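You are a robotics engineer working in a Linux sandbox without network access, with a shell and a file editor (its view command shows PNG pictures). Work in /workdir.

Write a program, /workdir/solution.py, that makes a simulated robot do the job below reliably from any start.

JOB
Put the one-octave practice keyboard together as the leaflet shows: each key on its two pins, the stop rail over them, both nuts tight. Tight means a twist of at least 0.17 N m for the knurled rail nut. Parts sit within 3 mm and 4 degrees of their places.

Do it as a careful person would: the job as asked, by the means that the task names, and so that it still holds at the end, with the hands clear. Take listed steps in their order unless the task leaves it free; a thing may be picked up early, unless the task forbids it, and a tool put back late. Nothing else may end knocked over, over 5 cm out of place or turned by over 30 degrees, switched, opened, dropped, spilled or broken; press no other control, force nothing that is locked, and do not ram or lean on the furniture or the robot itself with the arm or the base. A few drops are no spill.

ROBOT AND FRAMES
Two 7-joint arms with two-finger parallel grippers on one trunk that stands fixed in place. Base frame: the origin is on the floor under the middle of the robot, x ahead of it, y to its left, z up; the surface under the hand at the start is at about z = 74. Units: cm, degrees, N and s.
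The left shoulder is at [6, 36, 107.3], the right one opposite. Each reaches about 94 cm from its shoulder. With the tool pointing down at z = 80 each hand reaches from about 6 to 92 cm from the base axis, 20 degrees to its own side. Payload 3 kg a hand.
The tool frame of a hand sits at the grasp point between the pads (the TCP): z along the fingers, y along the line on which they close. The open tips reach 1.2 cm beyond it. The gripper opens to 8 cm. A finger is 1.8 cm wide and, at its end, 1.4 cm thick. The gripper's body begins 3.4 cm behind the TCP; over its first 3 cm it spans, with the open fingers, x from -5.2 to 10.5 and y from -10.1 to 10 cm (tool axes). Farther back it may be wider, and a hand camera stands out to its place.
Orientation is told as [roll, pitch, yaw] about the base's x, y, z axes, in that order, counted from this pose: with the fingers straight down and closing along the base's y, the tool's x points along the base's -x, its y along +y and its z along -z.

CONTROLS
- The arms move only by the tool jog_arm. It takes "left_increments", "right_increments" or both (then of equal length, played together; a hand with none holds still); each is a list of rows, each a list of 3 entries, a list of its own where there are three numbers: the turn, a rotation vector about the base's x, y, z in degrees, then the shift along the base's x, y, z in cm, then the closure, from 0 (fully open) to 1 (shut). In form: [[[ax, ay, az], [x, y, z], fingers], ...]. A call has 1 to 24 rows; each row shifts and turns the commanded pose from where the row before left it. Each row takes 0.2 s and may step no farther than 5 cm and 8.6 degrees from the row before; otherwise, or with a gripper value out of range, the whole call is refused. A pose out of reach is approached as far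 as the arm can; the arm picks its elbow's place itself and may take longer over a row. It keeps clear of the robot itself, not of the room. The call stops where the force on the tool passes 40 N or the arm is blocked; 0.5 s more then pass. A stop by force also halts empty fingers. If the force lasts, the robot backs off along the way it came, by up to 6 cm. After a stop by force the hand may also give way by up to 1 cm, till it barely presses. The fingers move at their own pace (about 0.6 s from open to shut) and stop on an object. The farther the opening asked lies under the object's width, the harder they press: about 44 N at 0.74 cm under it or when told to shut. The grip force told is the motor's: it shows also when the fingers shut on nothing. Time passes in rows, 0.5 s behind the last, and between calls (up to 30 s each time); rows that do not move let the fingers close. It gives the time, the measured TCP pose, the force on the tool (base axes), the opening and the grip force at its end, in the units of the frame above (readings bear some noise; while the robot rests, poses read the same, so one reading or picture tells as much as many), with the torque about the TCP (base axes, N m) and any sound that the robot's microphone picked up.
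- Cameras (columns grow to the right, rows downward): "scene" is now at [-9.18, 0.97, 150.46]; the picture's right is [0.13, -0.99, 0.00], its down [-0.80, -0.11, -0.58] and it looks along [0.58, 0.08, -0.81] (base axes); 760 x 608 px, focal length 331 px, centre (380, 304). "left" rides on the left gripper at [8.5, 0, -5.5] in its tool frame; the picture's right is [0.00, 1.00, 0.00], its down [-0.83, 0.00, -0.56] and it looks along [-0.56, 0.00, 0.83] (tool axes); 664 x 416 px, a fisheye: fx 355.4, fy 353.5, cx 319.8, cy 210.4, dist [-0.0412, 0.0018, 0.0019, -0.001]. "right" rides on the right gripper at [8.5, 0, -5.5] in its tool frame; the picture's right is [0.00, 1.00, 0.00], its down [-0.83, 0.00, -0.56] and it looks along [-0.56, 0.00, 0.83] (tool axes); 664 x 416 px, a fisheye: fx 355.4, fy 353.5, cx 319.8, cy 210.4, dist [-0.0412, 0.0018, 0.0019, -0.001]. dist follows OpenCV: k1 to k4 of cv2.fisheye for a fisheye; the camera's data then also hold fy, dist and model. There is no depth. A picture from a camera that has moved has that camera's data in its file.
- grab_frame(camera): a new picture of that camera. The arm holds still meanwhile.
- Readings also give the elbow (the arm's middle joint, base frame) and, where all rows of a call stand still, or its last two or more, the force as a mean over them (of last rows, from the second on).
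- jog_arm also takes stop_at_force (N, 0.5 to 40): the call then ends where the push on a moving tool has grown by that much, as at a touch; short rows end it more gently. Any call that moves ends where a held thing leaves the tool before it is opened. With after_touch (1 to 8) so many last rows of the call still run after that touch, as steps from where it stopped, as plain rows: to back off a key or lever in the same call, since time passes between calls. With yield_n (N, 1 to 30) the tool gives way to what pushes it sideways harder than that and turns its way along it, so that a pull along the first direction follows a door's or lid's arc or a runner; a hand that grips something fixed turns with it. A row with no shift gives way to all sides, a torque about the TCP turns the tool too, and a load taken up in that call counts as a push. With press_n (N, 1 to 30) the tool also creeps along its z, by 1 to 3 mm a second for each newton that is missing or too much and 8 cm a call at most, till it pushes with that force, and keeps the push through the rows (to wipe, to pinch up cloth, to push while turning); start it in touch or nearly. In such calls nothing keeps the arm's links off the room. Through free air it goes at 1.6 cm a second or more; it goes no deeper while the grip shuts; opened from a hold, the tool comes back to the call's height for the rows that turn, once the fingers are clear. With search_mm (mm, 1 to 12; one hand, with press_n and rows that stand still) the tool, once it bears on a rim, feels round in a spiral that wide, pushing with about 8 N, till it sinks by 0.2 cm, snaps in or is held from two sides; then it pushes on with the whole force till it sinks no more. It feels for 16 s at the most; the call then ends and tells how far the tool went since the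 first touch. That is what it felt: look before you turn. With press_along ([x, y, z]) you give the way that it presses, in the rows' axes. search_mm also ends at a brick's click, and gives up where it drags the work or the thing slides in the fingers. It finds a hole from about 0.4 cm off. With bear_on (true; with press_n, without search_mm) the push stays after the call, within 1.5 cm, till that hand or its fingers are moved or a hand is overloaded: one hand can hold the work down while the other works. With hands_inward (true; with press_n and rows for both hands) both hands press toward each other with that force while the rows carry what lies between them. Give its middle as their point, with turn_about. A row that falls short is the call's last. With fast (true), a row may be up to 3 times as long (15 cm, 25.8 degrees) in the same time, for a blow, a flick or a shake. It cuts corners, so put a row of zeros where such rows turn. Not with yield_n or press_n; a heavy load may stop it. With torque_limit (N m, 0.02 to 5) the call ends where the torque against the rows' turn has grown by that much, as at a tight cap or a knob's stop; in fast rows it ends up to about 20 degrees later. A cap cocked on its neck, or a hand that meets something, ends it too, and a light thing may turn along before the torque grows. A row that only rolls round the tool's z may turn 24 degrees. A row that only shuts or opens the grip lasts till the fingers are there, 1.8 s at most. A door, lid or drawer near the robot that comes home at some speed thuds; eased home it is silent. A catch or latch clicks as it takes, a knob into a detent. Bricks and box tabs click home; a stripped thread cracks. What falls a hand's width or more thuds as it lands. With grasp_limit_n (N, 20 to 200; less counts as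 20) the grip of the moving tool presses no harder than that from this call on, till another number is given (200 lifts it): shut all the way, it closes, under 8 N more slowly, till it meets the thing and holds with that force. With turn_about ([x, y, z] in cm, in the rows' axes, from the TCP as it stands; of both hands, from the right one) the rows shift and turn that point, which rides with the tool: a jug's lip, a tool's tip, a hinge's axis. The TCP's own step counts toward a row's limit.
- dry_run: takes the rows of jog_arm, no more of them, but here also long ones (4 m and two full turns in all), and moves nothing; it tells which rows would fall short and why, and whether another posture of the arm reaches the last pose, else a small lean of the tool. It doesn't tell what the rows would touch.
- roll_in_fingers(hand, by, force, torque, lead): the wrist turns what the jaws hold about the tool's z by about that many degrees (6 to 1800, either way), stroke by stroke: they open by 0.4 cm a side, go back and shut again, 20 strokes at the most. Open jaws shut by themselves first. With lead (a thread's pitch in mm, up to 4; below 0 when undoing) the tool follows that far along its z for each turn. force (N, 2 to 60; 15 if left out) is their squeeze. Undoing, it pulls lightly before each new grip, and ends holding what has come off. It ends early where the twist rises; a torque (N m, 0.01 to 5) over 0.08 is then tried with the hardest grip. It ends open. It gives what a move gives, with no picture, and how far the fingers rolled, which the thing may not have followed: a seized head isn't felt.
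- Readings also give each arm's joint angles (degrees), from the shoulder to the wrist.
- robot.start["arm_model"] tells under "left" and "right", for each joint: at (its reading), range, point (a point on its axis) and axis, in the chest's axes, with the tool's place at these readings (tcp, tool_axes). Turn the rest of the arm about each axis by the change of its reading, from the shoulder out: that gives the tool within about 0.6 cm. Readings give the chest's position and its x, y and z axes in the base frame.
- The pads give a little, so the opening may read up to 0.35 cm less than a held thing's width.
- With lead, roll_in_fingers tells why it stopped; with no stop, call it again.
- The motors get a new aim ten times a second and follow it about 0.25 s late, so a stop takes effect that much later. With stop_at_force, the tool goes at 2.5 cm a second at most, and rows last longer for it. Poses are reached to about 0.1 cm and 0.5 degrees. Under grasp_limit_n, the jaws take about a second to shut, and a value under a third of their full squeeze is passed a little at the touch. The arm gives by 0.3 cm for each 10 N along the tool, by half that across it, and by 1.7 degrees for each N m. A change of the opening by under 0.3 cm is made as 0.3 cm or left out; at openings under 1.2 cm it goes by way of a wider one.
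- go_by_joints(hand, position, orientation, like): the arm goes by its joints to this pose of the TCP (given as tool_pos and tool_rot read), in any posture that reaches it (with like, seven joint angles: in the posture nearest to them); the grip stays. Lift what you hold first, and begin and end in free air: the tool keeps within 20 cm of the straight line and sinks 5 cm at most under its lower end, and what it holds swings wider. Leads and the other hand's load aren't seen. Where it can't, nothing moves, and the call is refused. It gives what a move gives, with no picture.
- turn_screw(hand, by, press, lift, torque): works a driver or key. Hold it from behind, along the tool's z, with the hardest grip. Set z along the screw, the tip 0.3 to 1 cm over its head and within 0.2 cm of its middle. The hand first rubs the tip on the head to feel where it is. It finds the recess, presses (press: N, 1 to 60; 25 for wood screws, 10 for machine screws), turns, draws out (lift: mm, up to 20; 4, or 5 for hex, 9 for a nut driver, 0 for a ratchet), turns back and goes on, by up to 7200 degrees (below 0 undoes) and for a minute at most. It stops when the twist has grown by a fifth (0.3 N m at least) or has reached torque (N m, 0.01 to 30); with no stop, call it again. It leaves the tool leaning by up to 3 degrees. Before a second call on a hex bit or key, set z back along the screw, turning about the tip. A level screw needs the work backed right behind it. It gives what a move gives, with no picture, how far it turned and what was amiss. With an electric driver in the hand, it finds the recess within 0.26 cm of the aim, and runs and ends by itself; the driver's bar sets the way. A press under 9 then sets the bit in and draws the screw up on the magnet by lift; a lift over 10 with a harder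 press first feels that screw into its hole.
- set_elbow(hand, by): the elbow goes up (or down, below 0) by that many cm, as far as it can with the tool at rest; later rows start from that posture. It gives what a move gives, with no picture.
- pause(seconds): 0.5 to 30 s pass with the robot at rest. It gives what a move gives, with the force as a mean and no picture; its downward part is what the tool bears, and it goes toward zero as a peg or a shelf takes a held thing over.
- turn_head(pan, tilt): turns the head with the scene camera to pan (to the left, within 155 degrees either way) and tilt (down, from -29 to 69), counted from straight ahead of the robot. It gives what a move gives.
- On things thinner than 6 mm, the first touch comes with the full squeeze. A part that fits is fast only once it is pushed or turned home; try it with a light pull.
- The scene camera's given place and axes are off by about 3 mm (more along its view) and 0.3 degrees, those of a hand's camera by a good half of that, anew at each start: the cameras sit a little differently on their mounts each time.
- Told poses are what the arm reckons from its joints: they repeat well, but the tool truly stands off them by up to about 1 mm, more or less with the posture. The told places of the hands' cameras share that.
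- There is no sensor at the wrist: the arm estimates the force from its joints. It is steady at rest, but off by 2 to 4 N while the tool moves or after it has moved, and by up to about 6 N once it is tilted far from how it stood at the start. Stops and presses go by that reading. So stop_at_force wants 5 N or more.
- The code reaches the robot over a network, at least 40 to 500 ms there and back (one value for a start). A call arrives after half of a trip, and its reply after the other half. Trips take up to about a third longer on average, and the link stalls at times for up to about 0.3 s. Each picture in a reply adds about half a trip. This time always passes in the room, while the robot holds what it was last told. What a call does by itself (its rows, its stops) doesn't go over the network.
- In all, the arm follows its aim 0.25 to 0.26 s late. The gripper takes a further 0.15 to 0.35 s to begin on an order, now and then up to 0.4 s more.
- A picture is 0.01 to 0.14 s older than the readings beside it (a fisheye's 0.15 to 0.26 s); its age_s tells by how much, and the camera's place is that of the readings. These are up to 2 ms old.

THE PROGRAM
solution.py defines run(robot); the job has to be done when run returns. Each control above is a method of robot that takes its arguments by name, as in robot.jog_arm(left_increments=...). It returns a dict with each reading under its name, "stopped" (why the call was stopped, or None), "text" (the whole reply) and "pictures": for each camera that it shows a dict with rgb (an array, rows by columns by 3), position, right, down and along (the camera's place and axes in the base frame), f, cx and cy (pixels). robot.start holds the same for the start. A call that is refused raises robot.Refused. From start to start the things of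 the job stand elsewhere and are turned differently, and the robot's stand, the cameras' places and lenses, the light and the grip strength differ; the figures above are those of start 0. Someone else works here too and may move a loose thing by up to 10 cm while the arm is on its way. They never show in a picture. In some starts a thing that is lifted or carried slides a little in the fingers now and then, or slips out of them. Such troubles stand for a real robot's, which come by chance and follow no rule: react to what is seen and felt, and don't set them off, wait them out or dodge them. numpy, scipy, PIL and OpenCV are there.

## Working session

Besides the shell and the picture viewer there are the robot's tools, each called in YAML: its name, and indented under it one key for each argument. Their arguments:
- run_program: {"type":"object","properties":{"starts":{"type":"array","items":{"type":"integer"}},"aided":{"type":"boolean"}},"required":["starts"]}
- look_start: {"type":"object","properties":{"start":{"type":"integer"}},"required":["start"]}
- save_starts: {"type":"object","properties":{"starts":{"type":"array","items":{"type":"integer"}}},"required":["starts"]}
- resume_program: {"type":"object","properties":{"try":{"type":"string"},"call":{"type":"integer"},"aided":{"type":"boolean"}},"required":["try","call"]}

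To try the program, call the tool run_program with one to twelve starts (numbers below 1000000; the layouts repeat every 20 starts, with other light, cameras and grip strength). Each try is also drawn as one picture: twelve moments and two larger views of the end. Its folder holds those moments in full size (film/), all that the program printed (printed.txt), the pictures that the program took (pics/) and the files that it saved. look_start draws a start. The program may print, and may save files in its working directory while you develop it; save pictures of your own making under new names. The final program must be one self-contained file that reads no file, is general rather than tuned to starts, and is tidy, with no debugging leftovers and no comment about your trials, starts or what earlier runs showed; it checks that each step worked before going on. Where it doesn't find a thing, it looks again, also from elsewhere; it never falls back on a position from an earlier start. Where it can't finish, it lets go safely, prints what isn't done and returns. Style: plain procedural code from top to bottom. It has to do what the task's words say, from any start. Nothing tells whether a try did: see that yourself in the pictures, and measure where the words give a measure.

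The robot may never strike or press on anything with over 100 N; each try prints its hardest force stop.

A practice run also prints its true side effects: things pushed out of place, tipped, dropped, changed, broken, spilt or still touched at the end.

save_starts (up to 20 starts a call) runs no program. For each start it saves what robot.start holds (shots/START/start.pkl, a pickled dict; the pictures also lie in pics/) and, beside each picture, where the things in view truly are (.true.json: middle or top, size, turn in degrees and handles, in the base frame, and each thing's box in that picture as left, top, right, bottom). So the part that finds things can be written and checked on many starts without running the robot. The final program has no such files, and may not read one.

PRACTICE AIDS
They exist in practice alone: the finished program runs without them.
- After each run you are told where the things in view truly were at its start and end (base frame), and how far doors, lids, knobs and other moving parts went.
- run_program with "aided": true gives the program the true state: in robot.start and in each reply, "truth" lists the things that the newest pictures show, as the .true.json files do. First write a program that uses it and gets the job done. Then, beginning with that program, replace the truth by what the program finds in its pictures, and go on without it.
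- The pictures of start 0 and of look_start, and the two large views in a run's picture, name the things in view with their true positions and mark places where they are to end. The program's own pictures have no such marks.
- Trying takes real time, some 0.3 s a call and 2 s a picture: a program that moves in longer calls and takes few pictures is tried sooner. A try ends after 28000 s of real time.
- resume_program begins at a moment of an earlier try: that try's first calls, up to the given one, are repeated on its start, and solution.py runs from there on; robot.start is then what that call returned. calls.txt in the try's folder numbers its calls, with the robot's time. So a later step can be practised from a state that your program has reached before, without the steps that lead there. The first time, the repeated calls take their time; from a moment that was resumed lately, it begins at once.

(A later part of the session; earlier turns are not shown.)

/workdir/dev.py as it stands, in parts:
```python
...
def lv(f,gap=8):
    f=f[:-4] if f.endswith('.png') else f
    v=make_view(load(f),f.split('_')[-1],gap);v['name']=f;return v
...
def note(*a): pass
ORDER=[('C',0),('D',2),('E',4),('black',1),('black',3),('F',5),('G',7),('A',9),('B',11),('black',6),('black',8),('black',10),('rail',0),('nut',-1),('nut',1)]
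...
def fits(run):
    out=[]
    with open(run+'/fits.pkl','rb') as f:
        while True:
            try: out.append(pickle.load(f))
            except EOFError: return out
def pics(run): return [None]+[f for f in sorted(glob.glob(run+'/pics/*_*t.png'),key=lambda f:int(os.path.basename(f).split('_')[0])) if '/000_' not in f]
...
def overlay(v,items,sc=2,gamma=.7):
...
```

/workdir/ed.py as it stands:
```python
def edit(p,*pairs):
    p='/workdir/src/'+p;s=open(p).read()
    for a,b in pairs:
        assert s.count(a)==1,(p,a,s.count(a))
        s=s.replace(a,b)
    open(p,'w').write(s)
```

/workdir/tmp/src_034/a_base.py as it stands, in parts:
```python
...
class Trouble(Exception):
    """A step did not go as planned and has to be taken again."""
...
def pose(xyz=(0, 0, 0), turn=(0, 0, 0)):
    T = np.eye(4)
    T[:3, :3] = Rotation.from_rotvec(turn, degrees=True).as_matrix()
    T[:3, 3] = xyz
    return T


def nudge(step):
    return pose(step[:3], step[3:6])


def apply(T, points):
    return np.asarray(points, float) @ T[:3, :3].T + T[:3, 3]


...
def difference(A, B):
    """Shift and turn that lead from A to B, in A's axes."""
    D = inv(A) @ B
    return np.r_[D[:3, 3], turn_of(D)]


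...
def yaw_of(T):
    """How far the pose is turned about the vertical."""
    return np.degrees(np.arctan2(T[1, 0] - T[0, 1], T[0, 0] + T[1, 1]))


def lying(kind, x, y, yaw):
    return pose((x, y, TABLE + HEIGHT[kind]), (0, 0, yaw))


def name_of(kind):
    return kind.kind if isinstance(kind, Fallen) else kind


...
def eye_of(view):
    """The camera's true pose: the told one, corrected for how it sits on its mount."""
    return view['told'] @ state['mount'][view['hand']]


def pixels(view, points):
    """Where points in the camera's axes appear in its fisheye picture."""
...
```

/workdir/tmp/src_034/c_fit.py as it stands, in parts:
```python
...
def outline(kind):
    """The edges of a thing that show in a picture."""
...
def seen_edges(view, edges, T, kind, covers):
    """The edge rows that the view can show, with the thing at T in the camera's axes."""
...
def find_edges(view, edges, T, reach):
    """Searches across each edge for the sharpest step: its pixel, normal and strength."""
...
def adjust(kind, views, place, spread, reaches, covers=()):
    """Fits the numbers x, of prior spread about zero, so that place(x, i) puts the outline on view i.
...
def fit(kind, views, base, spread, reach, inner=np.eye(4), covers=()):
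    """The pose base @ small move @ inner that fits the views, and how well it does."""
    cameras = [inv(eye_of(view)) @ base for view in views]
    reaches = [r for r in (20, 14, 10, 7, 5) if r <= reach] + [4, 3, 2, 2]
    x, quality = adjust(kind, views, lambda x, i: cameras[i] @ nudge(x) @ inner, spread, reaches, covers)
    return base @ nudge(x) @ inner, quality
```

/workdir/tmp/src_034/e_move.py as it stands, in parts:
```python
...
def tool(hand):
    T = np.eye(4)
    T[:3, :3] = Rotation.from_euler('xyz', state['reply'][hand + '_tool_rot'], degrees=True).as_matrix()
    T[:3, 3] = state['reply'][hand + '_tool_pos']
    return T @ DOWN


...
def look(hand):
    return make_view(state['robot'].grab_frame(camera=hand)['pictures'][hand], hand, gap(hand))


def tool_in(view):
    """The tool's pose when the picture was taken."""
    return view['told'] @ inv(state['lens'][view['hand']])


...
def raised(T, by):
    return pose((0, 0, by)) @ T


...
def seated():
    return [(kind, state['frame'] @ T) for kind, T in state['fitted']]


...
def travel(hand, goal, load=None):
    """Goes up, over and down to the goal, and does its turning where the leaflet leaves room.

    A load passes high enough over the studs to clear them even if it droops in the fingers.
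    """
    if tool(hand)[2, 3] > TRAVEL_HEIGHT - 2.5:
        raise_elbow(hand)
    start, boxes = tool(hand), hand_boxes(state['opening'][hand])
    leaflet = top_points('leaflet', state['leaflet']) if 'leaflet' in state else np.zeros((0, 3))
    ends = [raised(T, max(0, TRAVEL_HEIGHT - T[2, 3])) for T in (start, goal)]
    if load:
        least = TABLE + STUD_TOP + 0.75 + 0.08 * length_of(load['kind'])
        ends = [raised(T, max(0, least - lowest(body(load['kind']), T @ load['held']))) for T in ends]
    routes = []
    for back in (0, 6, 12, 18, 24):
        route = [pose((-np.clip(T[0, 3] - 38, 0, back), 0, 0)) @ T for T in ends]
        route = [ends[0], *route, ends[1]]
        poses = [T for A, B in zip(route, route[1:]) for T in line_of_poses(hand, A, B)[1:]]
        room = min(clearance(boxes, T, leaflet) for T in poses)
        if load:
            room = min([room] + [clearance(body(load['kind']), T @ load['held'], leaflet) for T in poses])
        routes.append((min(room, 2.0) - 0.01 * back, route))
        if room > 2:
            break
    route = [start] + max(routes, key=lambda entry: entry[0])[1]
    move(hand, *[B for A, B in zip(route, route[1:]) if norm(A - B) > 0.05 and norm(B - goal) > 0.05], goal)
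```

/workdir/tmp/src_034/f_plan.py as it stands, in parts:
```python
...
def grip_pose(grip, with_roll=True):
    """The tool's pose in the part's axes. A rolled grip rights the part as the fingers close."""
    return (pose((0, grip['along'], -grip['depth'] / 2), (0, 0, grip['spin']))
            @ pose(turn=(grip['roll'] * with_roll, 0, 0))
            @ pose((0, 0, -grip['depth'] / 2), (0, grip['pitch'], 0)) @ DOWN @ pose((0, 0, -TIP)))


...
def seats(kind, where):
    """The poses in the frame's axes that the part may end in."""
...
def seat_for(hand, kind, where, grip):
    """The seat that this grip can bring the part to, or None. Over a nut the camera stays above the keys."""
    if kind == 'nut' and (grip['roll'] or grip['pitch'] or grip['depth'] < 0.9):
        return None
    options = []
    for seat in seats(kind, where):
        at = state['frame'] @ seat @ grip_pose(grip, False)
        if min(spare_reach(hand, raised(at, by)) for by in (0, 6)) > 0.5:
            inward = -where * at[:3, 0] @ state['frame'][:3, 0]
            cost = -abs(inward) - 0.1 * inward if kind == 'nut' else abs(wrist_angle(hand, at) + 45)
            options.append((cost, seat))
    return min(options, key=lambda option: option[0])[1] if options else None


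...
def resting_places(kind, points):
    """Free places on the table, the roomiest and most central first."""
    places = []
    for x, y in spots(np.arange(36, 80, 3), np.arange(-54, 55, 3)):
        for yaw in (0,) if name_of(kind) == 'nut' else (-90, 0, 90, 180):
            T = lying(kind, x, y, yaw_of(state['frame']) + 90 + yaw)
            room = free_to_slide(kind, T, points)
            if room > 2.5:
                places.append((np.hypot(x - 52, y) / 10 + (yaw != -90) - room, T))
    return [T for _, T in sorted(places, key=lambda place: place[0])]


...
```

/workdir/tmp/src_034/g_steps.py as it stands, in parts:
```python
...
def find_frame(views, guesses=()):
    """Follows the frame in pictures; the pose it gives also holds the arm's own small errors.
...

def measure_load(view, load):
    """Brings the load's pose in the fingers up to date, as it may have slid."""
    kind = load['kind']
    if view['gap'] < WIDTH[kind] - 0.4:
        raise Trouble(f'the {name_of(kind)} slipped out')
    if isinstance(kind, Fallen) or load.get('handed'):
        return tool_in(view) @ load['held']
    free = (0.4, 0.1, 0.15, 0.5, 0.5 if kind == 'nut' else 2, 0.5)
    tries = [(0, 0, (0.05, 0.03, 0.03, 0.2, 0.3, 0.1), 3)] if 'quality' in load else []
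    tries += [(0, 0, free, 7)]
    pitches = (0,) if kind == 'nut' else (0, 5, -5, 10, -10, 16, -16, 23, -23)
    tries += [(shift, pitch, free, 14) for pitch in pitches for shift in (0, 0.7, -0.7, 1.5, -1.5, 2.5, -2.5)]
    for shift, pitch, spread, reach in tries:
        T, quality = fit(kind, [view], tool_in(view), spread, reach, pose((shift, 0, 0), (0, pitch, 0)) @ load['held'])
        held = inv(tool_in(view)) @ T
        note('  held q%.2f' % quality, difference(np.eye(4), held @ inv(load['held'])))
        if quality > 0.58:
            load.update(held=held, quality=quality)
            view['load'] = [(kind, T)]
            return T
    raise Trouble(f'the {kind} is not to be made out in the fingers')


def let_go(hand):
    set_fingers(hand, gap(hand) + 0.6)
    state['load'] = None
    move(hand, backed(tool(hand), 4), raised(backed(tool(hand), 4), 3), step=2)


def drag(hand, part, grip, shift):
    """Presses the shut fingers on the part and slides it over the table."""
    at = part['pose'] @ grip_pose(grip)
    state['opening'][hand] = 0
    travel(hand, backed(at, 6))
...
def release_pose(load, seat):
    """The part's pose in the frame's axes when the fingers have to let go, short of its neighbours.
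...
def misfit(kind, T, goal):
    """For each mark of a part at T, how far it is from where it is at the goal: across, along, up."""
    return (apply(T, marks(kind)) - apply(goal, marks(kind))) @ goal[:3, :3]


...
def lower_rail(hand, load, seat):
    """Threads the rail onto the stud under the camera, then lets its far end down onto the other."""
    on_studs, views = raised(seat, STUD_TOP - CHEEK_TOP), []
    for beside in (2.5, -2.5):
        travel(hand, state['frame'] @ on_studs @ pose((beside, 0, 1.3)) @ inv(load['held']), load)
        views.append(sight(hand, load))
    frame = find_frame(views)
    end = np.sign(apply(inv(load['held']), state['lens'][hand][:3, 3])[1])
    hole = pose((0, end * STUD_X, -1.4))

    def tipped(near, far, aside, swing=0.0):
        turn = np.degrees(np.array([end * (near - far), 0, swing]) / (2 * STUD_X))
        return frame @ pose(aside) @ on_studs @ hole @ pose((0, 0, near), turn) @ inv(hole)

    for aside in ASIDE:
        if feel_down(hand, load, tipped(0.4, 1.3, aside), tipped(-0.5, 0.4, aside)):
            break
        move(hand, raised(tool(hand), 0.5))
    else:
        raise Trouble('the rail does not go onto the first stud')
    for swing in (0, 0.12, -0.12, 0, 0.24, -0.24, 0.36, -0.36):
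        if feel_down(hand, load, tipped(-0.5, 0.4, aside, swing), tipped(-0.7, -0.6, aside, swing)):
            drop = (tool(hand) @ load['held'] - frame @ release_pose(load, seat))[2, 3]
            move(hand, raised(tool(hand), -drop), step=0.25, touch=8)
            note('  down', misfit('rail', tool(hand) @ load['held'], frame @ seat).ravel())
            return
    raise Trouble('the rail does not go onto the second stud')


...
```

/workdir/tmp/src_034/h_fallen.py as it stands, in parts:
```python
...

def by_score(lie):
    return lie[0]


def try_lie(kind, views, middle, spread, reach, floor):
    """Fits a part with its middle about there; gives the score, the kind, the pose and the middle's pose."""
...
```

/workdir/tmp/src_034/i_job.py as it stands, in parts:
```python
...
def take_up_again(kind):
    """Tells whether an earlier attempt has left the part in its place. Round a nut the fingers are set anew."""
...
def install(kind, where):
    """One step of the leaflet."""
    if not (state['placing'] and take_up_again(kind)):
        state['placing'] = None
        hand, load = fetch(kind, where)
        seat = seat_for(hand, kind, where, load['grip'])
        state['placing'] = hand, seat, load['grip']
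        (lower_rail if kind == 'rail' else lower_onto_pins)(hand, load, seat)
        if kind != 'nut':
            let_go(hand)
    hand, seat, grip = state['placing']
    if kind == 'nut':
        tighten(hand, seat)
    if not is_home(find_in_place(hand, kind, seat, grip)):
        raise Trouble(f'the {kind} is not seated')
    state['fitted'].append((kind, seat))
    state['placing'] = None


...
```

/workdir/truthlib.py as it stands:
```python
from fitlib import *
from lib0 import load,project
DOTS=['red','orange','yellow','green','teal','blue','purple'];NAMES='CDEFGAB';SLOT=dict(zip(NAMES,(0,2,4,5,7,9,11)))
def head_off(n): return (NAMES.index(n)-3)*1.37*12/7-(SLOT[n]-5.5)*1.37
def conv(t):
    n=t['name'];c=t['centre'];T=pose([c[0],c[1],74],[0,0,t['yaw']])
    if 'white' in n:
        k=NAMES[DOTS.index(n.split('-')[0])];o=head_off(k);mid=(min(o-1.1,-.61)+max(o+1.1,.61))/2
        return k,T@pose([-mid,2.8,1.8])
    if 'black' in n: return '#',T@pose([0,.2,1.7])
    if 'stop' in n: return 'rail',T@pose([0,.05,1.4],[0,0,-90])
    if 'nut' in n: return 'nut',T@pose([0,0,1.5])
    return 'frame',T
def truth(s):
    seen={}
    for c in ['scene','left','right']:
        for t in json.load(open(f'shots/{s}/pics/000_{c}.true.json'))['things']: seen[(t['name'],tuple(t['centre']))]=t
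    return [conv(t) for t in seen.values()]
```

resume_program:
  try: "034_start105"
  call: 387

```text
start 105: the program ran to its end; ended at 626 s after 6 calls; force stops 0; side effects: keys sharp1 is still touched; picture: runs/035_start105/film.png
truly, at the start (base frame, cm): keyboard frame middle [54.3, 3.5, 78.0], turned -89.0 degrees; yellow-dotted white key middle [53.0, 19.9, 74.9], turned -84.0 degrees; black key middle [80.0, 6.3, 75.4], turned -10.0 degrees; blue-dotted white key middle [52.7, 28.0, 74.9], turned -87.0 degrees; red-dotted white key middle [58.0, 35.6, 74.9], turned -92.0 degrees; black key middle [55.1, 40.9, 75.4], turned -96.0 degrees; green-dotted white key middle [55.7, 50.2, 74.9], turned 68.0 degrees; black key middle [61.9, -11.5, 75.4], turned -84.0 degrees; purple-dotted white key middle [55.6, -17.3, 74.9], turned -89.0 degrees; black key middle [63.4, -23.5, 75.4], turned -96.0 degrees; orange-dotted white key middle [66.0, -28.7, 74.9], turned -93.0 degrees; black key middle [51.3, -35.6, 75.4], turned -95.0 degrees; teal-dotted white key middle [60.1, -43.1, 74.9], turned -88.0 degrees; key stop rail middle [80.4, 37.1, 74.7], turned -64.0 degrees; knurled rail nut middle [70.4, -34.8, 74.7], turned -107.0 degrees; knurled rail nut middle [73.5, -2.1, 74.7], turned 39.0 degrees
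truly, at the end (base frame, cm): keyboard frame middle [54.3, 3.5, 78.0], turned -89.0 degrees; yellow-dotted white key middle [54.6, 5.8, 78.2], turned -89.0 degrees; black key middle [57.7, -2.7, 81.3], turned -89.0 degrees; blue-dotted white key middle [54.7, -1.2, 78.2], turned -90.0 degrees; red-dotted white key middle [54.7, 10.5, 78.2], turned -90.0 degrees; black key middle [57.3, 9.6, 78.7], turned -89.0 degrees; green-dotted white key middle [54.7, 3.5, 78.2], turned -90.0 degrees; black key middle [57.3, 0.1, 78.7], turned -89.0 degrees; purple-dotted white key middle [54.8, -3.6, 78.2], turned -90.0 degrees; black key middle [57.3, 2.8, 78.7], turned -89.0 degrees; orange-dotted white key middle [54.7, 8.1, 78.2], turned -90.0 degrees; black key middle [57.3, 6.9, 78.7], turned -89.0 degrees; teal-dotted white key middle [54.7, 1.1, 78.2], turned -89.0 degrees; key stop rail middle [80.4, 37.1, 74.7], turned -64.0 degrees; knurled rail nut middle [70.4, -34.8, 74.7], turned -107.0 degrees; knurled rail nut middle [73.5, -2.1, 74.7], turned 39.0 degrees
[59.37, -2.59, 82.88] [-1.8, -2.6, 2.0] [43.8, 35.9, -7.7, 107.4, -0.6, 30.4, 38.8]
-0.25 8 {'stop_at_force': 6} [59.39, -2.6, 82.49] [-2.1, -2.5, 2.8] [0.23, -0.15, 0.14] stopped in row 3 (left hand): the force on the tool changed by as much as was asked; the commanded pose now lies on the row's line, as far along as th
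-0.25 3 {'stop_at_force': 6} [59.37, -2.6, 82.47] [-3.0, -1.7, 4.7] [0.17, -0.01, 0.12] stopped in row 3 (left hand): the force on the tool changed by as much as was asked; the commanded pose now lies on the row's line, as far along as th
0.8033333333333322 3 {} [59.44, -2.61, 84.86] [-1.2, -2.1, 1.2] [0.19, -0.04, -0.13] 
-0.6666666666666666 3 {} [59.41, -2.62, 82.82] [-1.3, -1.5, 1.2] [0.09, -0.03, 0.1] 
-0.25 8 {'stop_at_force': 8} [59.38, -2.65, 82.45] [-1.0, -2.3, 0.6] [0.24, 0.04, 0.04] stopped in row 5 (left hand): the force on the tool changed by as much as was asked; the commanded pose now lies on the row's line, as far along as th
```

```bash
cd /workdir && cat > t31.py <<'E'
from dev import *
R='runs/034_start105/pics/'
names=sorted(glob.glob(R+'*_left.png'),key=lambda f:int(os.path.basename(f).split('_')[0]))
views=[lv(n) for n in names[5:10]]
frame=lying('frame',54.3,3.5,-89)
def place(x,i): return inv(views[i]['told']@nudge(x[3:9])@nudge(x[9+6*i:]))@frame@pose((*x[:2],0),(0,0,x[2]))
spread=[0.5,0.5,1.5]+[0.2,0.2,0.3,0.2,0.2,0.2]+[0.04,0.04,0.04,0.05,0.05,0.05]*5
x,q=adjust('frame',views,place,spread,(14,10,7,5,4,3,2,2));print(x[:9],q)
state['mount']['left']=nudge(x[3:9]);F0=state['frame']=frame@pose((*x[:2],0),(0,0,x[2]))
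state['fitted']=[(k,seats(k,w)[0]) for k,w in ORDER[:11]]
seat=seats('black',10)[0]
g=dict(along=1.8,spin=90,roll=0,pitch=0,depth=.95)
load=dict(kind='black',grip=g,held=inv(grip_pose(g)))
out=[]
for n in('428','430','432','435','438','440'):
    try: v=lv(R+n+'_left',1.17)
    except Exception as e: continue
    T=measure_load(v,load);print(n,'q%.2f'%load['quality'],difference(inv(grip_pose(g)),load['held']),'vs true frame',misfit('black',T,F0@seat).ravel())
    if n!='428':
        F=find_frame([v]);print('    frame',difference(F0,F),misfit('black',T,F@seat).ravel())
        if n=='432': v2=dict(v,load=[]);out=np.hstack([overlay(v2,[('black',T,[])],1.0),overlay(v,[('frame',F,seated())],1.0)])
        v['load']=[]
        for s,p in((0,0),(.4,0),(-.4,0),(0,4),(0,-4)):
            T2,q=fit('black',[v],tool_in(v),(0.4,0.1,0.15,0.5,2,0.5),7,pose((s,0,0),(0,p,0))@load['held']);print('      free',s,p,round(q,2),misfit('black',T2,F0@seat).ravel())
    if n=='432': break
cv2.imwrite('tmp/m.png',out)
E
python t31.py
```

```text
[ 0.06  0.01 -0.5   0.07  0.04  0.02  0.07  0.06 -0.01] 0.9108527131782945
428 q1.00 [-0.01  0.01 -0.25 -0.19  0.4   0.16] vs true frame [-9.59 20.83  5.46 -0.94 28.    5.49]
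430 q1.00 [-0.01  0.01 -0.25 -0.21  0.46  0.17] vs true frame [-0.08  0.52  6.25 -0.07  0.6   5.06]
    frame [-0.05  0.01 -0.01 -0.01 -0.01 -0.03] [-0.03  0.51  6.25 -0.02  0.59  5.07]
      free 0 0 1.0 [-0.09  0.53  6.24 -0.08  0.61  5.05]
      free 0.4 0 0.0 [-0.09  0.12  6.16 -0.08  0.19  5.01]
      free -0.4 0 0.0 [-0.09  0.91  6.26 -0.08  0.98  5.11]
      free 0 4 1.0 [-0.09  0.53  6.23 -0.08  0.61  5.07]
      free 0 -4 1.0 [-0.09  0.54  6.23 -0.08  0.62  5.04]
432 q1.00 [-0.01  0.02 -0.26 -0.21  0.55  0.2 ] vs true frame [-0.09  0.52  2.93 -0.08  0.61  1.69]
    frame [-0.09  0.    0.   -0.    0.   -0.18] [-0.02  0.54  2.93  0.03  0.62  1.69]
      free 0 0 1.0 [-0.11  0.53  2.93 -0.09  0.61  1.69]
      free 0.4 0 0.0 [-0.11  0.12  2.86 -0.09  0.2   1.64]
      free -0.4 0 0.0 [-0.11  0.91  2.97 -0.09  1.    1.75]
      free 0 4 1.0 [-0.11  0.52  2.93 -0.09  0.6   1.71]
      free 0 -4 1.0 [-0.11  0.53  2.93 -0.09  0.62  1.67]
```

```bash
cd /workdir && cat >> t31.py <<'E'
R_=release_pose(load,seat);print('release',misfit('black',R_,seat).ravel())
print('tool vs wanted',difference(F0@raised(R_,2.15)@inv(load['held']),tool_in(v)),tool_in(v)[:3,3])
for depth in(.95,.75):
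  for along in (1.8,2.6):
    for pitch in (0,8,-8):
      g=dict(along=along,spin=90,roll=0,pitch=pitch,depth=depth)
      load=dict(kind='black',grip=g,held=inv(grip_pose(g)))
      try:
        for n in('428','430','432'): v=lv(R+n+'_left',1.17);measure_load(v,load);print('q%.2f'%load['quality'],end=' ')
        print(depth,along,pitch,difference(inv(grip_pose(dict(g,along=1.8,depth=.75,pitch=0))),load['held']),difference(F0@raised(release_pose(load,seat),2.15)@inv(load['held']),tool_in(v)))
      except Trouble as t: print(t)
E
python t31.py | tail -14
```

```text
release [0.   0.04 0.89 0.   0.07 0.16]
tool vs wanted [-0.33  0.07  0.05 -0.76 -3.29 -0.11] [59.43 -2.63 82.77]
q1.00 q1.00 q1.00 0.95 1.8 0 [-0.01  0.02 -0.06 -0.21  0.55  0.2 ] [-0.33  0.07  0.05 -0.76 -3.29 -0.11]
q0.64 q0.64 q0.64 0.95 1.8 8 [-0.01 -0.16  0.11  1.8   0.34  0.21] [-0.16  0.07  0.01 -0.55 -4.25 -0.13]
q0.64 q0.64 q0.64 0.95 1.8 -8 [-0.03 -0.2   0.14 -3.5   0.08 -0.13] [-0.13  0.08  0.08 -0.28  0.54  0.21]
q1.00 q1.00 q1.00 0.95 2.6 0 [-0.01  0.01 -0.05 -0.21  0.54  0.2 ] [-0.33  0.07  0.05 -0.75 -3.27 -0.11]
q1.00 q1.00 q1.00 0.95 2.6 8 [-0.01  0.02 -0.06 -0.14  0.53  0.21] [-0.33  0.07  0.05 -0.75 -3.37 -0.12]
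q1.00 q1.00 q0.80 0.95 2.6 -8 [-0.03 -0.31  0.24 -2.43  0.06 -0.18] [-0.02  0.08  0.05 -0.26  0.06  0.26]
q1.00 q1.00 q1.00 0.75 1.8 0 [-0.01  0.02 -0.06 -0.22  0.55  0.2 ] [-0.33  0.07  0.05 -0.77 -3.32 -0.11]
q0.64 q0.64 q0.64 0.75 1.8 8 [-0.01 -0.09  0.04  1.05  0.42  0.22] [-0.22  0.07  0.03 -0.63 -3.92 -0.13]
q1.00 q1.00 q0.87 0.75 1.8 -8 [-0.03 -0.3   0.23 -2.41  0.06 -0.17] [-0.03  0.07  0.05 -0.26 -0.    0.25]
q1.00 q1.00 q1.00 0.75 2.6 0 [-0.01  0.02 -0.06 -0.22  0.55  0.2 ] [-0.33  0.07  0.05 -0.77 -3.31 -0.11]
q1.00 q1.00 q1.00 0.75 2.6 8 [-0.01  0.03 -0.07 -0.15  0.54  0.21] [-0.34  0.07  0.05 -0.75 -3.4  -0.12]
q1.00 q1.00 q0.87 0.75 2.6 -8 [-0.03 -0.31  0.23 -2.43  0.06 -0.18] [-0.03  0.07  0.05 -0.26  0.03  0.26]
```

```bash
cd /workdir && cat > t32.py <<'E'
from dev import *
R='runs/034_start105/pics/'
for r in ('runs/034_start105/pics/000_left.json','start0/pics/000_left.json'):
    j=json.load(open(r));print(j['along'],j['right'],j['f'])
names=sorted(glob.glob(R+'*_left.png'),key=lambda f:int(os.path.basename(f).split('_')[0]))
ns=[n for n in names if 412<int(os.path.basename(n).split('_')[0])<431 or 556<int(os.path.basename(n).split('_')[0])<595]
for n in ns:
    v=lv(n);T=tool_in(v)
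    if T[2,3]<95: print(os.path.basename(n),T[:3,3],T[:3,2],round(yaw_of(T@DOWN)))
E
python t32.py
```

```text
[0.5618, -0.0006, -0.8273] [0.0004, 1.0, -0.0005] 355.4
[0.5626, -0.0004, -0.8267] [-0.0003, 1.0, -0.0007] 355.4
419_left.png [78.29  8.8  85.29] [ 0.  0. -1.] 80
422_left.png [79.43  8.28 78.52] [ 0.27 -0.05 -0.96] 79
428_left.png [78.56  8.83 85.06] [ 0. -0. -1.] 80
430_left.png [59.45 -2.65 86.08] [ 0.14  0.01 -0.99] 0
580_left.png [78.43  9.91 85.28] [-0.  0. -1.] 79
583_left.png [79.63  8.61 78.49] [ 0.27 -0.05 -0.96] 79
589_left.png [78.53  9.13 85.  ] [ 0.  0. -1.] 79
592_left.png [59.49 -2.73 85.99] [ 0.13  0.01 -0.99] 1
594_left.png [59.44 -2.63 82.75] [ 0.14 -0.   -0.99] 1
```

```bash
cd /workdir && cat > t33.py <<'E'
from dev import *
R='runs/034_start105/pics/'
m0=nudge([0.07,0.04,0.02,0.07,0.06,-0.01]);rng=np.random.default_rng(1)
ref=inv(grip_pose(dict(along=1.8,spin=90,roll=0,pitch=0,depth=.75)))
for n in ('428','589'):
  v=lv(R+n+'_left',1.17)
  for free in ((0.4,0.1,0.15,0.5,2,0.5),(0.4,0.1,0.3,0.5,2,0.5),(0.4,0.1,0.5,0.5,2,0.5)):
    rng=np.random.default_rng(1);out=[]
    for k in range(12):
        state['mount']['left']=m0@nudge(rng.normal(0,(.02,.02,.03,.03,.03,.03)))
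        start=inv(grip_pose(dict(along=1.8+rng.normal(0,.1),spin=90,roll=0,pitch=0,depth=.95+rng.normal(0,.05))))
        T,q=fit('black',[v],tool_in(v),free,7,start);d=difference(ref,inv(tool_in(v))@T)
        out.append('%.1f/%.2f(%.1f)'%(d[3],d[1],q))
    print(n,free[2],' '.join(out))
E
python t33.py
```

```text
428 0.15 -0.2/0.02(1.0) -0.2/0.00(1.0) -0.2/-0.02(1.0) -2.3/-0.35(1.0) -0.2/0.04(1.0) -2.2/-0.31(1.0) -0.2/0.03(1.0) -0.2/-0.01(1.0) -0.2/-0.01(1.0) -0.2/0.02(1.0) -0.2/-0.02(1.0) -0.2/0.03(1.0)
428 0.3 -0.2/0.04(1.0) -0.2/0.02(1.0) -0.2/-0.01(1.0) -2.3/-0.35(1.0) -0.2/0.05(1.0) -0.2/0.00(1.0) -0.2/0.04(1.0) -0.2/-0.00(1.0) -0.2/0.01(1.0) -0.2/0.03(1.0) -0.2/-0.01(1.0) -0.2/0.03(1.0)
428 0.5 -0.2/0.04(1.0) -0.2/0.02(1.0) -0.2/-0.00(1.0) -2.3/-0.35(1.0) -0.2/0.06(1.0) -0.2/0.00(1.0) -0.2/0.04(1.0) -0.2/-0.00(1.0) -0.2/0.01(1.0) -0.2/0.03(1.0) -0.2/-0.00(1.0) -0.2/0.04(1.0)
589 0.15 -0.2/0.02(1.0) -0.3/0.00(1.0) -0.2/-0.02(1.0) -2.4/-0.35(1.0) -0.3/0.04(1.0) -0.2/-0.01(1.0) -0.2/0.03(1.0) -0.2/-0.01(1.0) -0.3/-0.01(1.0) -0.3/0.02(1.0) -0.2/-0.02(1.0) -0.3/0.03(1.0)
589 0.3 -0.2/0.03(1.0) -0.3/0.02(1.0) -0.3/-0.01(1.0) -2.4/-0.35(1.0) -0.3/0.05(1.0) -0.2/0.00(1.0) -0.3/0.03(1.0) -0.3/-0.01(1.0) -0.3/0.00(1.0) -0.3/0.03(1.0) -0.2/-0.01(1.0) -0.3/0.03(1.0)
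589 0.5 -0.2/0.04(1.0) -0.3/0.02(1.0) -0.3/-0.00(1.0) -2.4/-0.35(1.0) -0.3/0.06(1.0) -0.3/0.01(1.0) -0.3/0.04(1.0) -0.3/-0.00(1.0) -0.3/0.01(1.0) -0.3/0.03(1.0) -0.2/-0.00(1.0) -0.3/0.04(1.0)
```

```bash
cd /workdir && cat > t34.py <<'E'
from dev import *
R='runs/034_start105/pics/'
state['mount']['left']=nudge([0.07,0.04,0.02,0.07,0.06,-0.01])
ref=inv(grip_pose(dict(along=1.8,spin=90,roll=0,pitch=0,depth=.75)))
ims=[]
for n in ('428','432'):
  v=lv(R+n+'_left',1.17)
  for s in (0,-.35):
    T,q=fit('black',[v],tool_in(v),(0.4,0.1,0.15,0.5,2,0.5),7,ref@pose((0,s,-s*.6),(s*6.5,0,0)));d=difference(ref,inv(tool_in(v))@T)
    C=inv(eye_of(v))@T;e=seen_edges(v,outline('black'),C,'black',());f,nn,c=find_edges(v,e,C,2);m=((pixels(v,apply(C,e[:,:3]))-f)*nn).sum(1)
    L=np.abs(e[:,4])>.7
    print(n,d,q,'len',L.sum(),np.abs(m[L]).mean().round(2),c[L].mean().round(1),'cross',[(round(y,2),int((e[~L,1]==y).sum()),m[~L][e[~L,1]==y].mean().round(2),c[~L][e[~L,1]==y].mean().round(1)) for y in np.unique(e[~L,1])])
    ims.append(overlay(v,[('black',T,[])],3.0)[3*185:3*330,3*260:3*380])
cv2.imwrite('tmp/m.png',np.hstack(ims))
E
python t34.py | sed 's/np.float[0-9]*//g'
```

```text
428 [-0.01  0.01 -0.06 -0.21  0.41  0.16] 1.0 len 73 0.55 7.0 cross [((-3.3), 8, (-0.09), (12.0)), ((-0.32), 7, (0.12), (12.9)), ((0.32), 7, (0.18), (6.6))]
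428 [-0.01 -0.   -0.05 -0.27  0.41  0.16] 1.0 len 73 0.56 7.0 cross [((-3.3), 8, (-0.15), (12.0)), ((-0.32), 7, (0.11), (12.9)), ((0.32), 7, (0.2), (6.6))]
432 [-0.02  0.02 -0.06 -0.2   0.47  0.24] 1.0 len 73 0.57 11.8 cross [((-3.3), 8, (-0.01), (17.3)), ((-0.32), 7, (0.13), (21.7)), ((0.32), 7, (0.16), (15.2))]
432 [-0.02  0.01 -0.05 -0.27  0.47  0.24] 1.0 len 72 0.58 11.8 cross [((-3.3), 8, (-0.06), (17.3)), ((-0.32), 7, (0.12), (21.7)), ((0.32), 7, (0.17), (15.2))]
```

View /workdir/tmp/m.png

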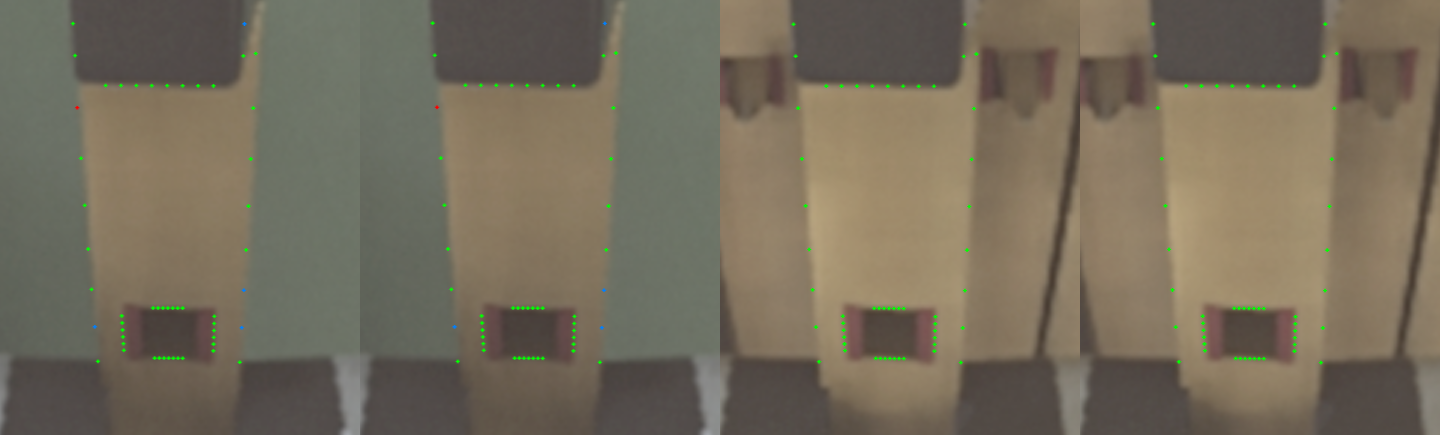

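```bash
cd /workdir && cat > t34.py <<'E'
from dev import *
R='runs/034_start105/pics/'
state['mount']['left']=nudge([0.07,0.04,0.02,0.07,0.06,-0.01])
ref=inv(grip_pose(dict(along=1.8,spin=90,roll=0,pitch=0,depth=.75)))
ims=[];free=(0.4,0.1,0.15,0.5,2,0.5)
v=lv(R+'428_left',1.17)
for p in (0,-8):
    T,q=fit('black',[v],tool_in(v),free,14 if p else 7,inv(grip_pose(dict(along=1.8,spin=90,roll=0,pitch=p,depth=.75))))
    if p and q<.58:
        load=dict(kind='black',held=inv(grip_pose(dict(along=1.8,spin=90,roll=0,pitch=p,depth=.75))));T=measure_load(dict(v),load);q=load['quality']
    for again in range(2):
        d=difference(ref,inv(tool_in(v))@T)
        C=inv(eye_of(v))@T;e=seen_edges(v,outline('black'),C,'black',());f,nn,c=find_edges(v,e,C,2);m=((pixels(v,apply(C,e[:,:3]))-f)*nn).sum(1)
        L=np.abs(e[:,4])>.7
        print(p,d,q,'len',L.sum(),np.abs(m[L]).mean().round(2),np.mean((np.abs(m[L])<1.3)&(c[L]>2)).round(2),'cross',np.abs(m[~L]).mean().round(2))
        if not again: ims.append(overlay(v,[('black',T,[])],2.5)[:int(2.5*330),int(2.5*250):int(2.5*390)])
        T,q=fit('black',[v],tool_in(v),free,7,inv(tool_in(v))@T)
cv2.imwrite('tmp/m.png',np.hstack(ims))
E
python t34.py
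```

```text
0 [-0.01  0.01 -0.06 -0.21  0.41  0.16] 1.0 len 73 0.55 0.9 cross 0.29
0 [-0.02  0.02 -0.07 -0.22  0.77  0.13] 1.0 len 73 0.49 0.92 cross 0.27
-8 [-0.03 -0.31  0.23 -2.55  0.03 -0.2 ] 1.0 len 72 0.79 0.76 cross 0.39
-8 [-0.03 -0.32  0.24 -2.42  0.09 -0.2 ] 1.0 len 71 0.79 0.76 cross 0.33
```

View /workdir/tmp/m.png

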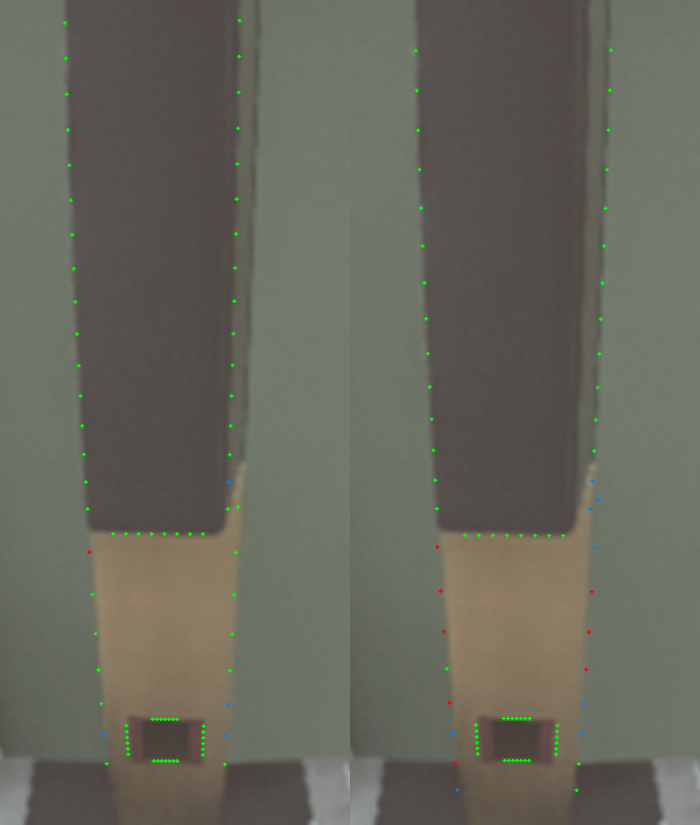

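```bash
cd /workdir && cat > t35.py <<'E'
from dev import *
import collections
def met(kind,v,T):
    C=inv(eye_of(v))@T;e=seen_edges(v,outline(kind),C,kind,())
    if len(e)<6: return 0
    f,n,c=find_edges(v,e,C,2);m=((pixels(v,apply(C,e[:,:3]))-f)*n).sum(1);return np.mean((c>2)&(np.abs(m)<1.3))
cnt=collections.Counter()
for run in sorted(glob.glob('runs/'+sys.argv[1])):
    if not os.path.exists(run+'/fits.pkl'): continue
    P=pics(run);seen=set()
    for f in fits(run):
        k=f['kind']
        if isinstance(k,Fallen) or k=='frame' or f['n'] in seen: continue
        sp=tuple(f['spread']);free=(0.4,0.1,0.15,0.5,0.5 if k=='nut' else 2,0.5)
        if sp==(0.05,0.03,0.03,0.2,0.3,0.1): mode='tight'
        elif sp==free and f['reach']==7: mode='first'
        else: continue
        seen.add(f['n'])
        if f['q']<=.58: cnt[mode,'low']+=1;continue
        cnt[mode]+=1
        if mode=='tight' and f['q']>.9: continue
        state['fitted']=f['fitted'];state['mount']=f['mount'];state['lens']=f['lens'];v=lv(P[f['n']],f['gap'])
        m0=met(k,v,f['T'])
        if mode=='tight':
            cnt['tight<.9']+=1
            T,q=fit(k,[v],f['base'],free,7,f['inner']);d=misfit(k,T,f['T'])
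            if q>f['q']+.1 and np.abs(d).max()>.1: print(run[5:],f['n'],'tight',k,'%.2f->%.2f met %.2f->%.2f'%(f['q'],q,m0,met(k,v,T)),d.ravel(),flush=True)
        elif k!='nut':
            for s in(.2,-.2):
                T,q=fit(k,[v],f['base'],free,7,pose((s,0,0))@f['inner']);d=misfit(k,T,f['T']);m=met(k,v,T)
                if q>.58 and np.abs(d).max()>.15:
                    cnt['differs']+=1
                    if m>m0: print(run[5:],f['n'],'first',k,s,'%.2f->%.2f met %.2f->%.2f'%(f['q'],q,m0,m),d.ravel(),flush=True)
print(cnt)
E
(python t35.py '026_*' > tmp/a.txt 2>&1 &  python t35.py '0[23][80]_*' > tmp/b.txt 2>&1; wait); wc -l tmp/a.txt tmp/b.txt; tail -n 30 tmp/a.txt; tail -n 30 tmp/b.txt
```

```text
   9 tmp/a.txt
  16 tmp/b.txt
  25 total
026_start35 66 tight G 0.67->1.00 met 0.75->0.97 [-0.01 -0.13  0.09 -0.03 -0.13  0.57]
026_start35 67 tight G 0.66->0.93 met 0.55->0.69 [-0.   -0.15  0.08 -0.03 -0.14  0.61]
026_start38 164 tight black 0.67->1.00 met 0.89->0.96 [ 0.    0.04 -0.01  0.02  0.04 -0.18]
026_start42 88 tight black 0.77->0.88 met 0.64->0.69 [-0.   -0.08  0.06 -0.01 -0.08  0.19]
026_start44 45 tight black 0.64->1.00 met 0.81->0.98 [-0.   -0.07  0.05 -0.   -0.07  0.24]
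026_start47 53 tight black 0.73->0.89 met 0.61->0.70 [ 0.   -0.13  0.1   0.02 -0.12  0.3 ]
026_start51 59 tight F 0.71->0.86 met 0.92->0.97 [-0.    0.02  0.03 -0.01  0.02  0.16]
026_start51 61 tight F 0.67->0.95 met 0.78->0.86 [-0.    0.03  0.02 -0.01  0.03  0.15]
Counter({'tight': 600, 'first': 181, 'tight<.9': 83, 'differs': 13, ('tight', 'low'): 7})
028_start2 64 tight black 0.73->0.84 met 0.62->0.67 [ 0.   -0.07  0.05  0.01 -0.06  0.15]
028_start2 142 tight F 0.67->0.81 met 0.86->0.86 [ 0.   -0.02  0.01 -0.   -0.02  0.12]
028_start2 143 tight F 0.67->0.86 met 0.87->0.92 [ 0.    0.02 -0.02  0.    0.03 -0.18]
028_start2 144 tight F 0.67->1.00 met 0.88->0.96 [ 0.   -0.02  0.02  0.   -0.02  0.14]
028_start3 234 tight black 0.81->0.97 met 0.67->0.73 [ 0.   -0.08  0.06  0.02 -0.08  0.18]
028_start7 49 tight black 0.78->0.95 met 0.64->0.72 [ 0.   -0.14  0.12  0.03 -0.14  0.33]
028_start7 118 tight rail 0.79->1.00 met 0.67->0.92 [ 0.14 -0.05  0.25 -0.03 -0.06 -0.15]
028_start7 119 tight rail 0.89->1.00 met 0.82->0.91 [ 0.07 -0.06  0.34 -0.02 -0.07 -0.15]
030_start30 193 tight black 0.67->1.00 met 0.90->1.00 [ 0.   -0.03  0.02  0.01 -0.03  0.14]
030_start33 171 tight black 0.67->1.00 met 0.81->0.91 [ 0.    0.06 -0.04  0.02  0.07 -0.3 ]
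030_start36 148 tight E 0.75->1.00 met 0.70->0.80 [ 0.   -0.03  0.01  0.01 -0.03  0.21]
030_start36 150 tight E 0.82->1.00 met 0.93->0.98 [ 0.   -0.03  0.01  0.   -0.03  0.21]
030_start36 275 tight black 0.76->1.00 met 0.84->0.94 [-0.    0.07 -0.05  0.    0.07 -0.23]
030_start36 276 tight black 0.76->1.00 met 0.89->0.96 [-0.    0.06 -0.04  0.    0.06 -0.21]
030_start38 167 tight black 0.67->1.00 met 0.88->0.99 [ 0.    0.04 -0.02  0.01  0.04 -0.2 ]
Counter({'tight': 636, 'first': 244, 'tight<.9': 97, ('tight', 'low'): 19, 'differs': 14, ('first', 'low'): 1})
```

```bash
cd /workdir && python - <<'E'
from ed import edit
s=open('src/g_steps.py').read()
a=s.index('def measure_load');b=s.index('def let_go')
s=s[:a]+'''def measure_load(view, load):
    """Brings the load's pose in the fingers up to date, as it may have slid or turned.

    Several fits are compared, as a gleam can pass for an edge. One that keeps a measured pose is favoured.
    """
    kind = load['kind']
    if view['gap'] < WIDTH[kind] - 0.4:
        raise Trouble(f'the {name_of(kind)} slipped out')
    if isinstance(kind, Fallen) or load.get('handed'):
        return tool_in(view) @ load['held']
    firm, free = (0.05, 0.03, 0.03, 0.2, 0.3, 0.1), (0.4, 0.1, 0.15, 0.5, 0.5 if kind == 'nut' else 2, 0.5)
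    pitches = (0,) if kind == 'nut' else (0, 5, -5, 10, -10, 16, -16, 23, -23)
    rounds = [[(0, 0, firm, 3)] * ('measured' in load) + [(shift, 0, free, 7) for shift in (0, 0.2, -0.2)]]
    rounds += [[(shift, pitch, free, 14) for shift in (0, 0.7, -0.7, 1.5, -1.5, 2.5, -2.5)] for pitch in pitches]
    for tries in rounds:
        fits = []
        for shift, pitch, spread, reach in tries:
            start = pose((shift, 0, 0), (0, pitch, 0)) @ load['held']
            T, quality = fit(kind, [view], tool_in(view), spread, reach, start)
            note('  held q%.2f' % quality, difference(np.eye(4), inv(tool_in(view)) @ T @ inv(load['held'])))
            if quality > 0.58:
                fits.append((share_met(kind, view, T) + 0.12 * (spread is firm), T))
            if quality > 0.9 and spread is firm:
                break
        if fits:
            T = max(fits, key=by_score)[1]
            load.update(held=inv(tool_in(view)) @ T, measured=True)
            view['load'] = [(kind, T)]
            return T
    raise Trouble(f'the {kind} is not to be made out in the fingers')


'''+s[b:]
open('src/g_steps.py','w').write(s)
edit('g_steps.py',
("""            note('  down', misfit('rail', tool(hand) @ load['held'], frame @ seat).ravel())
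            return
""","""            note('  down', misfit('rail', tool(hand) @ load['held'], frame @ seat).ravel())
            if np.ptp(misfit('rail', measure_load(look(hand), load), frame @ seat)[:, 2]) < 1.2:
                return
"""))
edit('c_fit.py',
("""    return base @ nudge(x) @ inner, quality
""","""    return base @ nudge(x) @ inner, quality


def share_met(kind, view, T):
    \"\"\"The share of a thing's edges that the view shows just where they should be.\"\"\"
    T = inv(eye_of(view)) @ T
    edges = seen_edges(view, outline(kind), T, kind, ())
    found, normal, strength = find_edges(view, edges, T, 2)
    miss = ((pixels(view, apply(T, edges[:, :3])) - found) * normal).sum(1)
    return np.mean((strength > 2) & (np.abs(miss) < 1.3))


def by_score(entry):
    return entry[0]
"""))
edit('h_fallen.py',("""def by_score(lie):
    return lie[0]


""",""))
edit('i_job.py',
("""    if not (state['placing'] and take_up_again(kind)):
        state['placing'] = None
        hand, load""","""    if state['placing'] and not take_up_again(kind):
        state['lost'].append({'kind': kind, 'pose': state['frame'] @ state['placing'][1], 'doubt': True})
        state['placing'] = None
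    if not state['placing']:
        hand, load"""))
E
grep -n "key=lambda entry: entry\[0\]\|key=lambda option: option\[0\]\|key=lambda place: place\[0\]" src/*.py
sed -i "s/key=lambda entry: entry\[0\]/key=by_score/; s/key=lambda option: option\[0\]/key=by_score/; s/key=lambda place: place\[0\]/key=by_score/" src/*.py
cat > t36.py <<'E'
from dev import *
exec(open('t30.py').read().split("best=None")[0].split("from dev import *")[1])
load=dict(kind='rail',held=inv(grip_pose(dict(along=-4,spin=90,roll=0,pitch=0,depth=.95))))
measure_load(lv(R+'619_left',1.71),load)
vs=[lv(R+n+'_left',1.71) for n in('621','623')]
for v in vs: measure_load(v,load)
F=find_frame(vs);seat=min(seats('rail',0),key=lambda s:norm(difference(F@s,tool_in(v)@load['held'])[3:]))
for n in('630','634','641'):
    t=time.process_time();T=measure_load(lv(R+n+'_left',1.71),load);print(n,misfit('rail',T,F@seat).ravel(),round(time.process_time()-t,2))
R='runs/034_start105/pics/';m0=nudge([0.07,0.04,0.02,0.07,0.06,-0.01])
ref=inv(grip_pose(dict(along=1.8,spin=90,roll=0,pitch=0,depth=.75)))
for n in ('428','589'):
    rng=np.random.default_rng(1);out=[]
    for k in range(20):
        state['mount']['left']=m0@nudge(rng.normal(0,(.02,.02,.03,.03,.03,.03)))
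        load=dict(kind='black',held=inv(grip_pose(dict(along=1.8+rng.normal(0,.15),spin=90,roll=0,pitch=0,depth=.95+rng.normal(0,.05)))))
        measure_load(lv(R+n+'_left',1.17),load);out.append('%.1f'%difference(ref,load['held'])[3])
    print(n,*out)
E
python t36.py | tail -5
```

```text
src/e_move.py:265:    route = [start] + max(routes, key=lambda entry: entry[0])[1]
src/f_plan.py:72:    return min(options, key=lambda option: option[0])[1] if options else None
src/f_plan.py:121:    return [T for _, T in sorted(places, key=lambda place: place[0])]
630 [-0.09 -0.01  2.36 -0.08 -0.03  3.21] 0.02
634 [-0.09 -0.06  1.88 -0.11 -0.08  2.8 ] 0.05
641 [-0.02  0.02  1.84 -0.25 -0.01  2.83] 0.05
428 -0.2 -0.2 -0.2 -2.3 -0.2 -2.2 -0.2 -0.2 -0.2 -0.2 -0.2 -0.2 -0.2 -0.1 -0.2 -0.2 -0.2 -0.2 -0.2 -2.4
589 -0.2 -0.3 -0.2 -2.4 -0.3 -0.2 -0.2 -0.3 -0.3 -0.3 -0.2 -0.3 -0.3 -0.2 -0.2 -0.3 -0.3 -0.2 -0.3 -0.3
```

```bash
cd /workdir && python - <<'E'
from ed import edit
edit('g_steps.py',
("""    rounds = [[(0, 0, firm, 3)] * ('measured' in load) + [(shift, 0, free, 7) for shift in (0, 0.2, -0.2)]]
    rounds += [[(shift, pitch, free, 14) for shift in (0, 0.7, -0.7, 1.5, -1.5, 2.5, -2.5)] for pitch in pitches]
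""","""    rounds = [[(pose(), firm, 3)] * ('measured' in load) + [(pose((0, 0, z)), free, 7) for z in (0, 0.25, -0.25)]]
    rounds += [[(pose((x, 0, 0), (0, pitch, 0)), free, 14) for x in (0, 0.7, -0.7, 1.5, -1.5, 2.5, -2.5)]
               for pitch in pitches]
"""),
("""        for shift, pitch, spread, reach in tries:
            start = pose((shift, 0, 0), (0, pitch, 0)) @ load['held']
            T, quality = fit(kind, [view], tool_in(view), spread, reach, start)
""","""        for slip, spread, reach in tries:
            T, quality = fit(kind, [view], tool_in(view), spread, reach, slip @ load['held'])
"""))
E
python t36.py | tail -5
cat > t37.py <<'E'
from dev import *
import collections
# new measure_load against the recorded result
cnt=collections.Counter();D=collections.defaultdict(list)
for run in sorted(glob.glob('runs/'+sys.argv[1])):
    if not os.path.exists(run+'/fits.pkl'): continue
    P=pics(run);seen=set()
    for f in fits(run):
        k=f['kind']
        if isinstance(k,Fallen) or k=='frame' or f['n'] in seen: continue
        sp=tuple(f['spread']);free=(0.4,0.1,0.15,0.5,0.5 if k=='nut' else 2,0.5)
        if sp==(0.05,0.03,0.03,0.2,0.3,0.1): mode='tight'
        elif sp==free and f['reach']==7: mode='first'
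        else: continue
        seen.add(f['n'])
        if f['q']<=.58 or (mode=='tight' and f['q']>.9): continue
        state['fitted']=f['fitted'];state['mount']=f['mount'];state['lens']=f['lens'];v=lv(P[f['n']],f['gap'])
        load=dict(kind=k,held=f['inner'])
        if mode=='tight': load['measured']=True
        m0=share_met(k,v,f['T']);T=measure_load(dict(v),load);d=misfit(k,T,f['T']);cnt[mode]+=1
        D[mode,k if k in('nut','rail','black') else 'white'].append(np.abs(d).max(0))
        if (np.abs(d)>(.08,.1,.3)).any(): print(run[5:],f['n'],mode,k,'met %.2f->%.2f'%(m0,share_met(k,v,T)),d.ravel(),flush=True)
for k,d in D.items(): print(k,len(d),np.percentile(d,90,axis=0))
E
(python t37.py '026_*' > tmp/a.txt 2>&1 &  python t37.py '0[23][80]_*' > tmp/b.txt 2>&1; wait); wc -l tmp/a.txt tmp/b.txt; tail -n 24 tmp/a.txt; tail -n 24 tmp/b.txt
```

```text
630 [-0.09 -0.01  2.36 -0.08 -0.03  3.21] 0.02
634 [-0.09 -0.06  1.88 -0.11 -0.08  2.8 ] 0.06
641 [-0.02 -0.01  1.85 -0.25 -0.02  2.56] 0.07
428 -0.2 -0.2 -0.2 -2.3 -0.2 -0.2 -0.2 -0.2 -0.2 -0.2 -0.2 -0.2 -0.2 -0.1 -0.2 -0.2 -0.2 -0.2 -0.2 -2.4
589 -0.2 -0.3 -0.3 -0.3 -0.3 -0.3 -0.3 -0.3 -0.3 -0.3 -0.2 -0.3 -0.3 -0.2 -0.3 -0.3 -0.3 -0.2 -0.3 -0.3
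  10 tmp/a.txt
  13 tmp/b.txt
  23 total
026_start35 66 tight G met 0.75->0.97 [-0.01 -0.13  0.09 -0.03 -0.13  0.57]
026_start35 67 tight G met 0.55->0.71 [-0.   -0.15  0.08 -0.03 -0.14  0.58]
('first', 'white') 84 [0.   0.01 0.04]
('tight', 'white') 10 [0.03 0.14 0.57]
('first', 'black') 61 [0.   0.   0.01]
('tight', 'black') 38 [0. 0. 0.]
('first', 'rail') 11 [0.   0.01 0.11]
('first', 'nut') 25 [0. 0. 0.]
('tight', 'rail') 11 [0. 0. 0.]
('tight', 'nut') 24 [0. 0. 0.]
028_start7 118 tight rail met 0.67->0.93 [ 0.14 -0.05  0.11 -0.03 -0.05 -0.15]
030_start30 190 first black met 0.88->1.00 [-0.    0.12  0.01 -0.    0.12  0.07]
030_start30 212 first nut met 0.86->0.88 [ 0.09  0.06 -0.06]
030_start30 262 first nut met 0.67->0.69 [-0.01  0.11 -0.08]
030_start36 338 first rail met 0.77->0.78 [ 0.06  0.04 -0.47  0.    0.04  0.  ]
('first', 'nut') 24 [0.01 0.05 0.04]
('first', 'white') 122 [0.   0.01 0.04]
('first', 'black') 80 [0.   0.   0.01]
('tight', 'black') 55 [0. 0. 0.]
('first', 'rail') 18 [0.01 0.01 0.15]
('tight', 'white') 10 [0. 0. 0.]
('tight', 'rail') 13 [0.05 0.04 0.12]
('tight', 'nut') 19 [0. 0. 0.]
```

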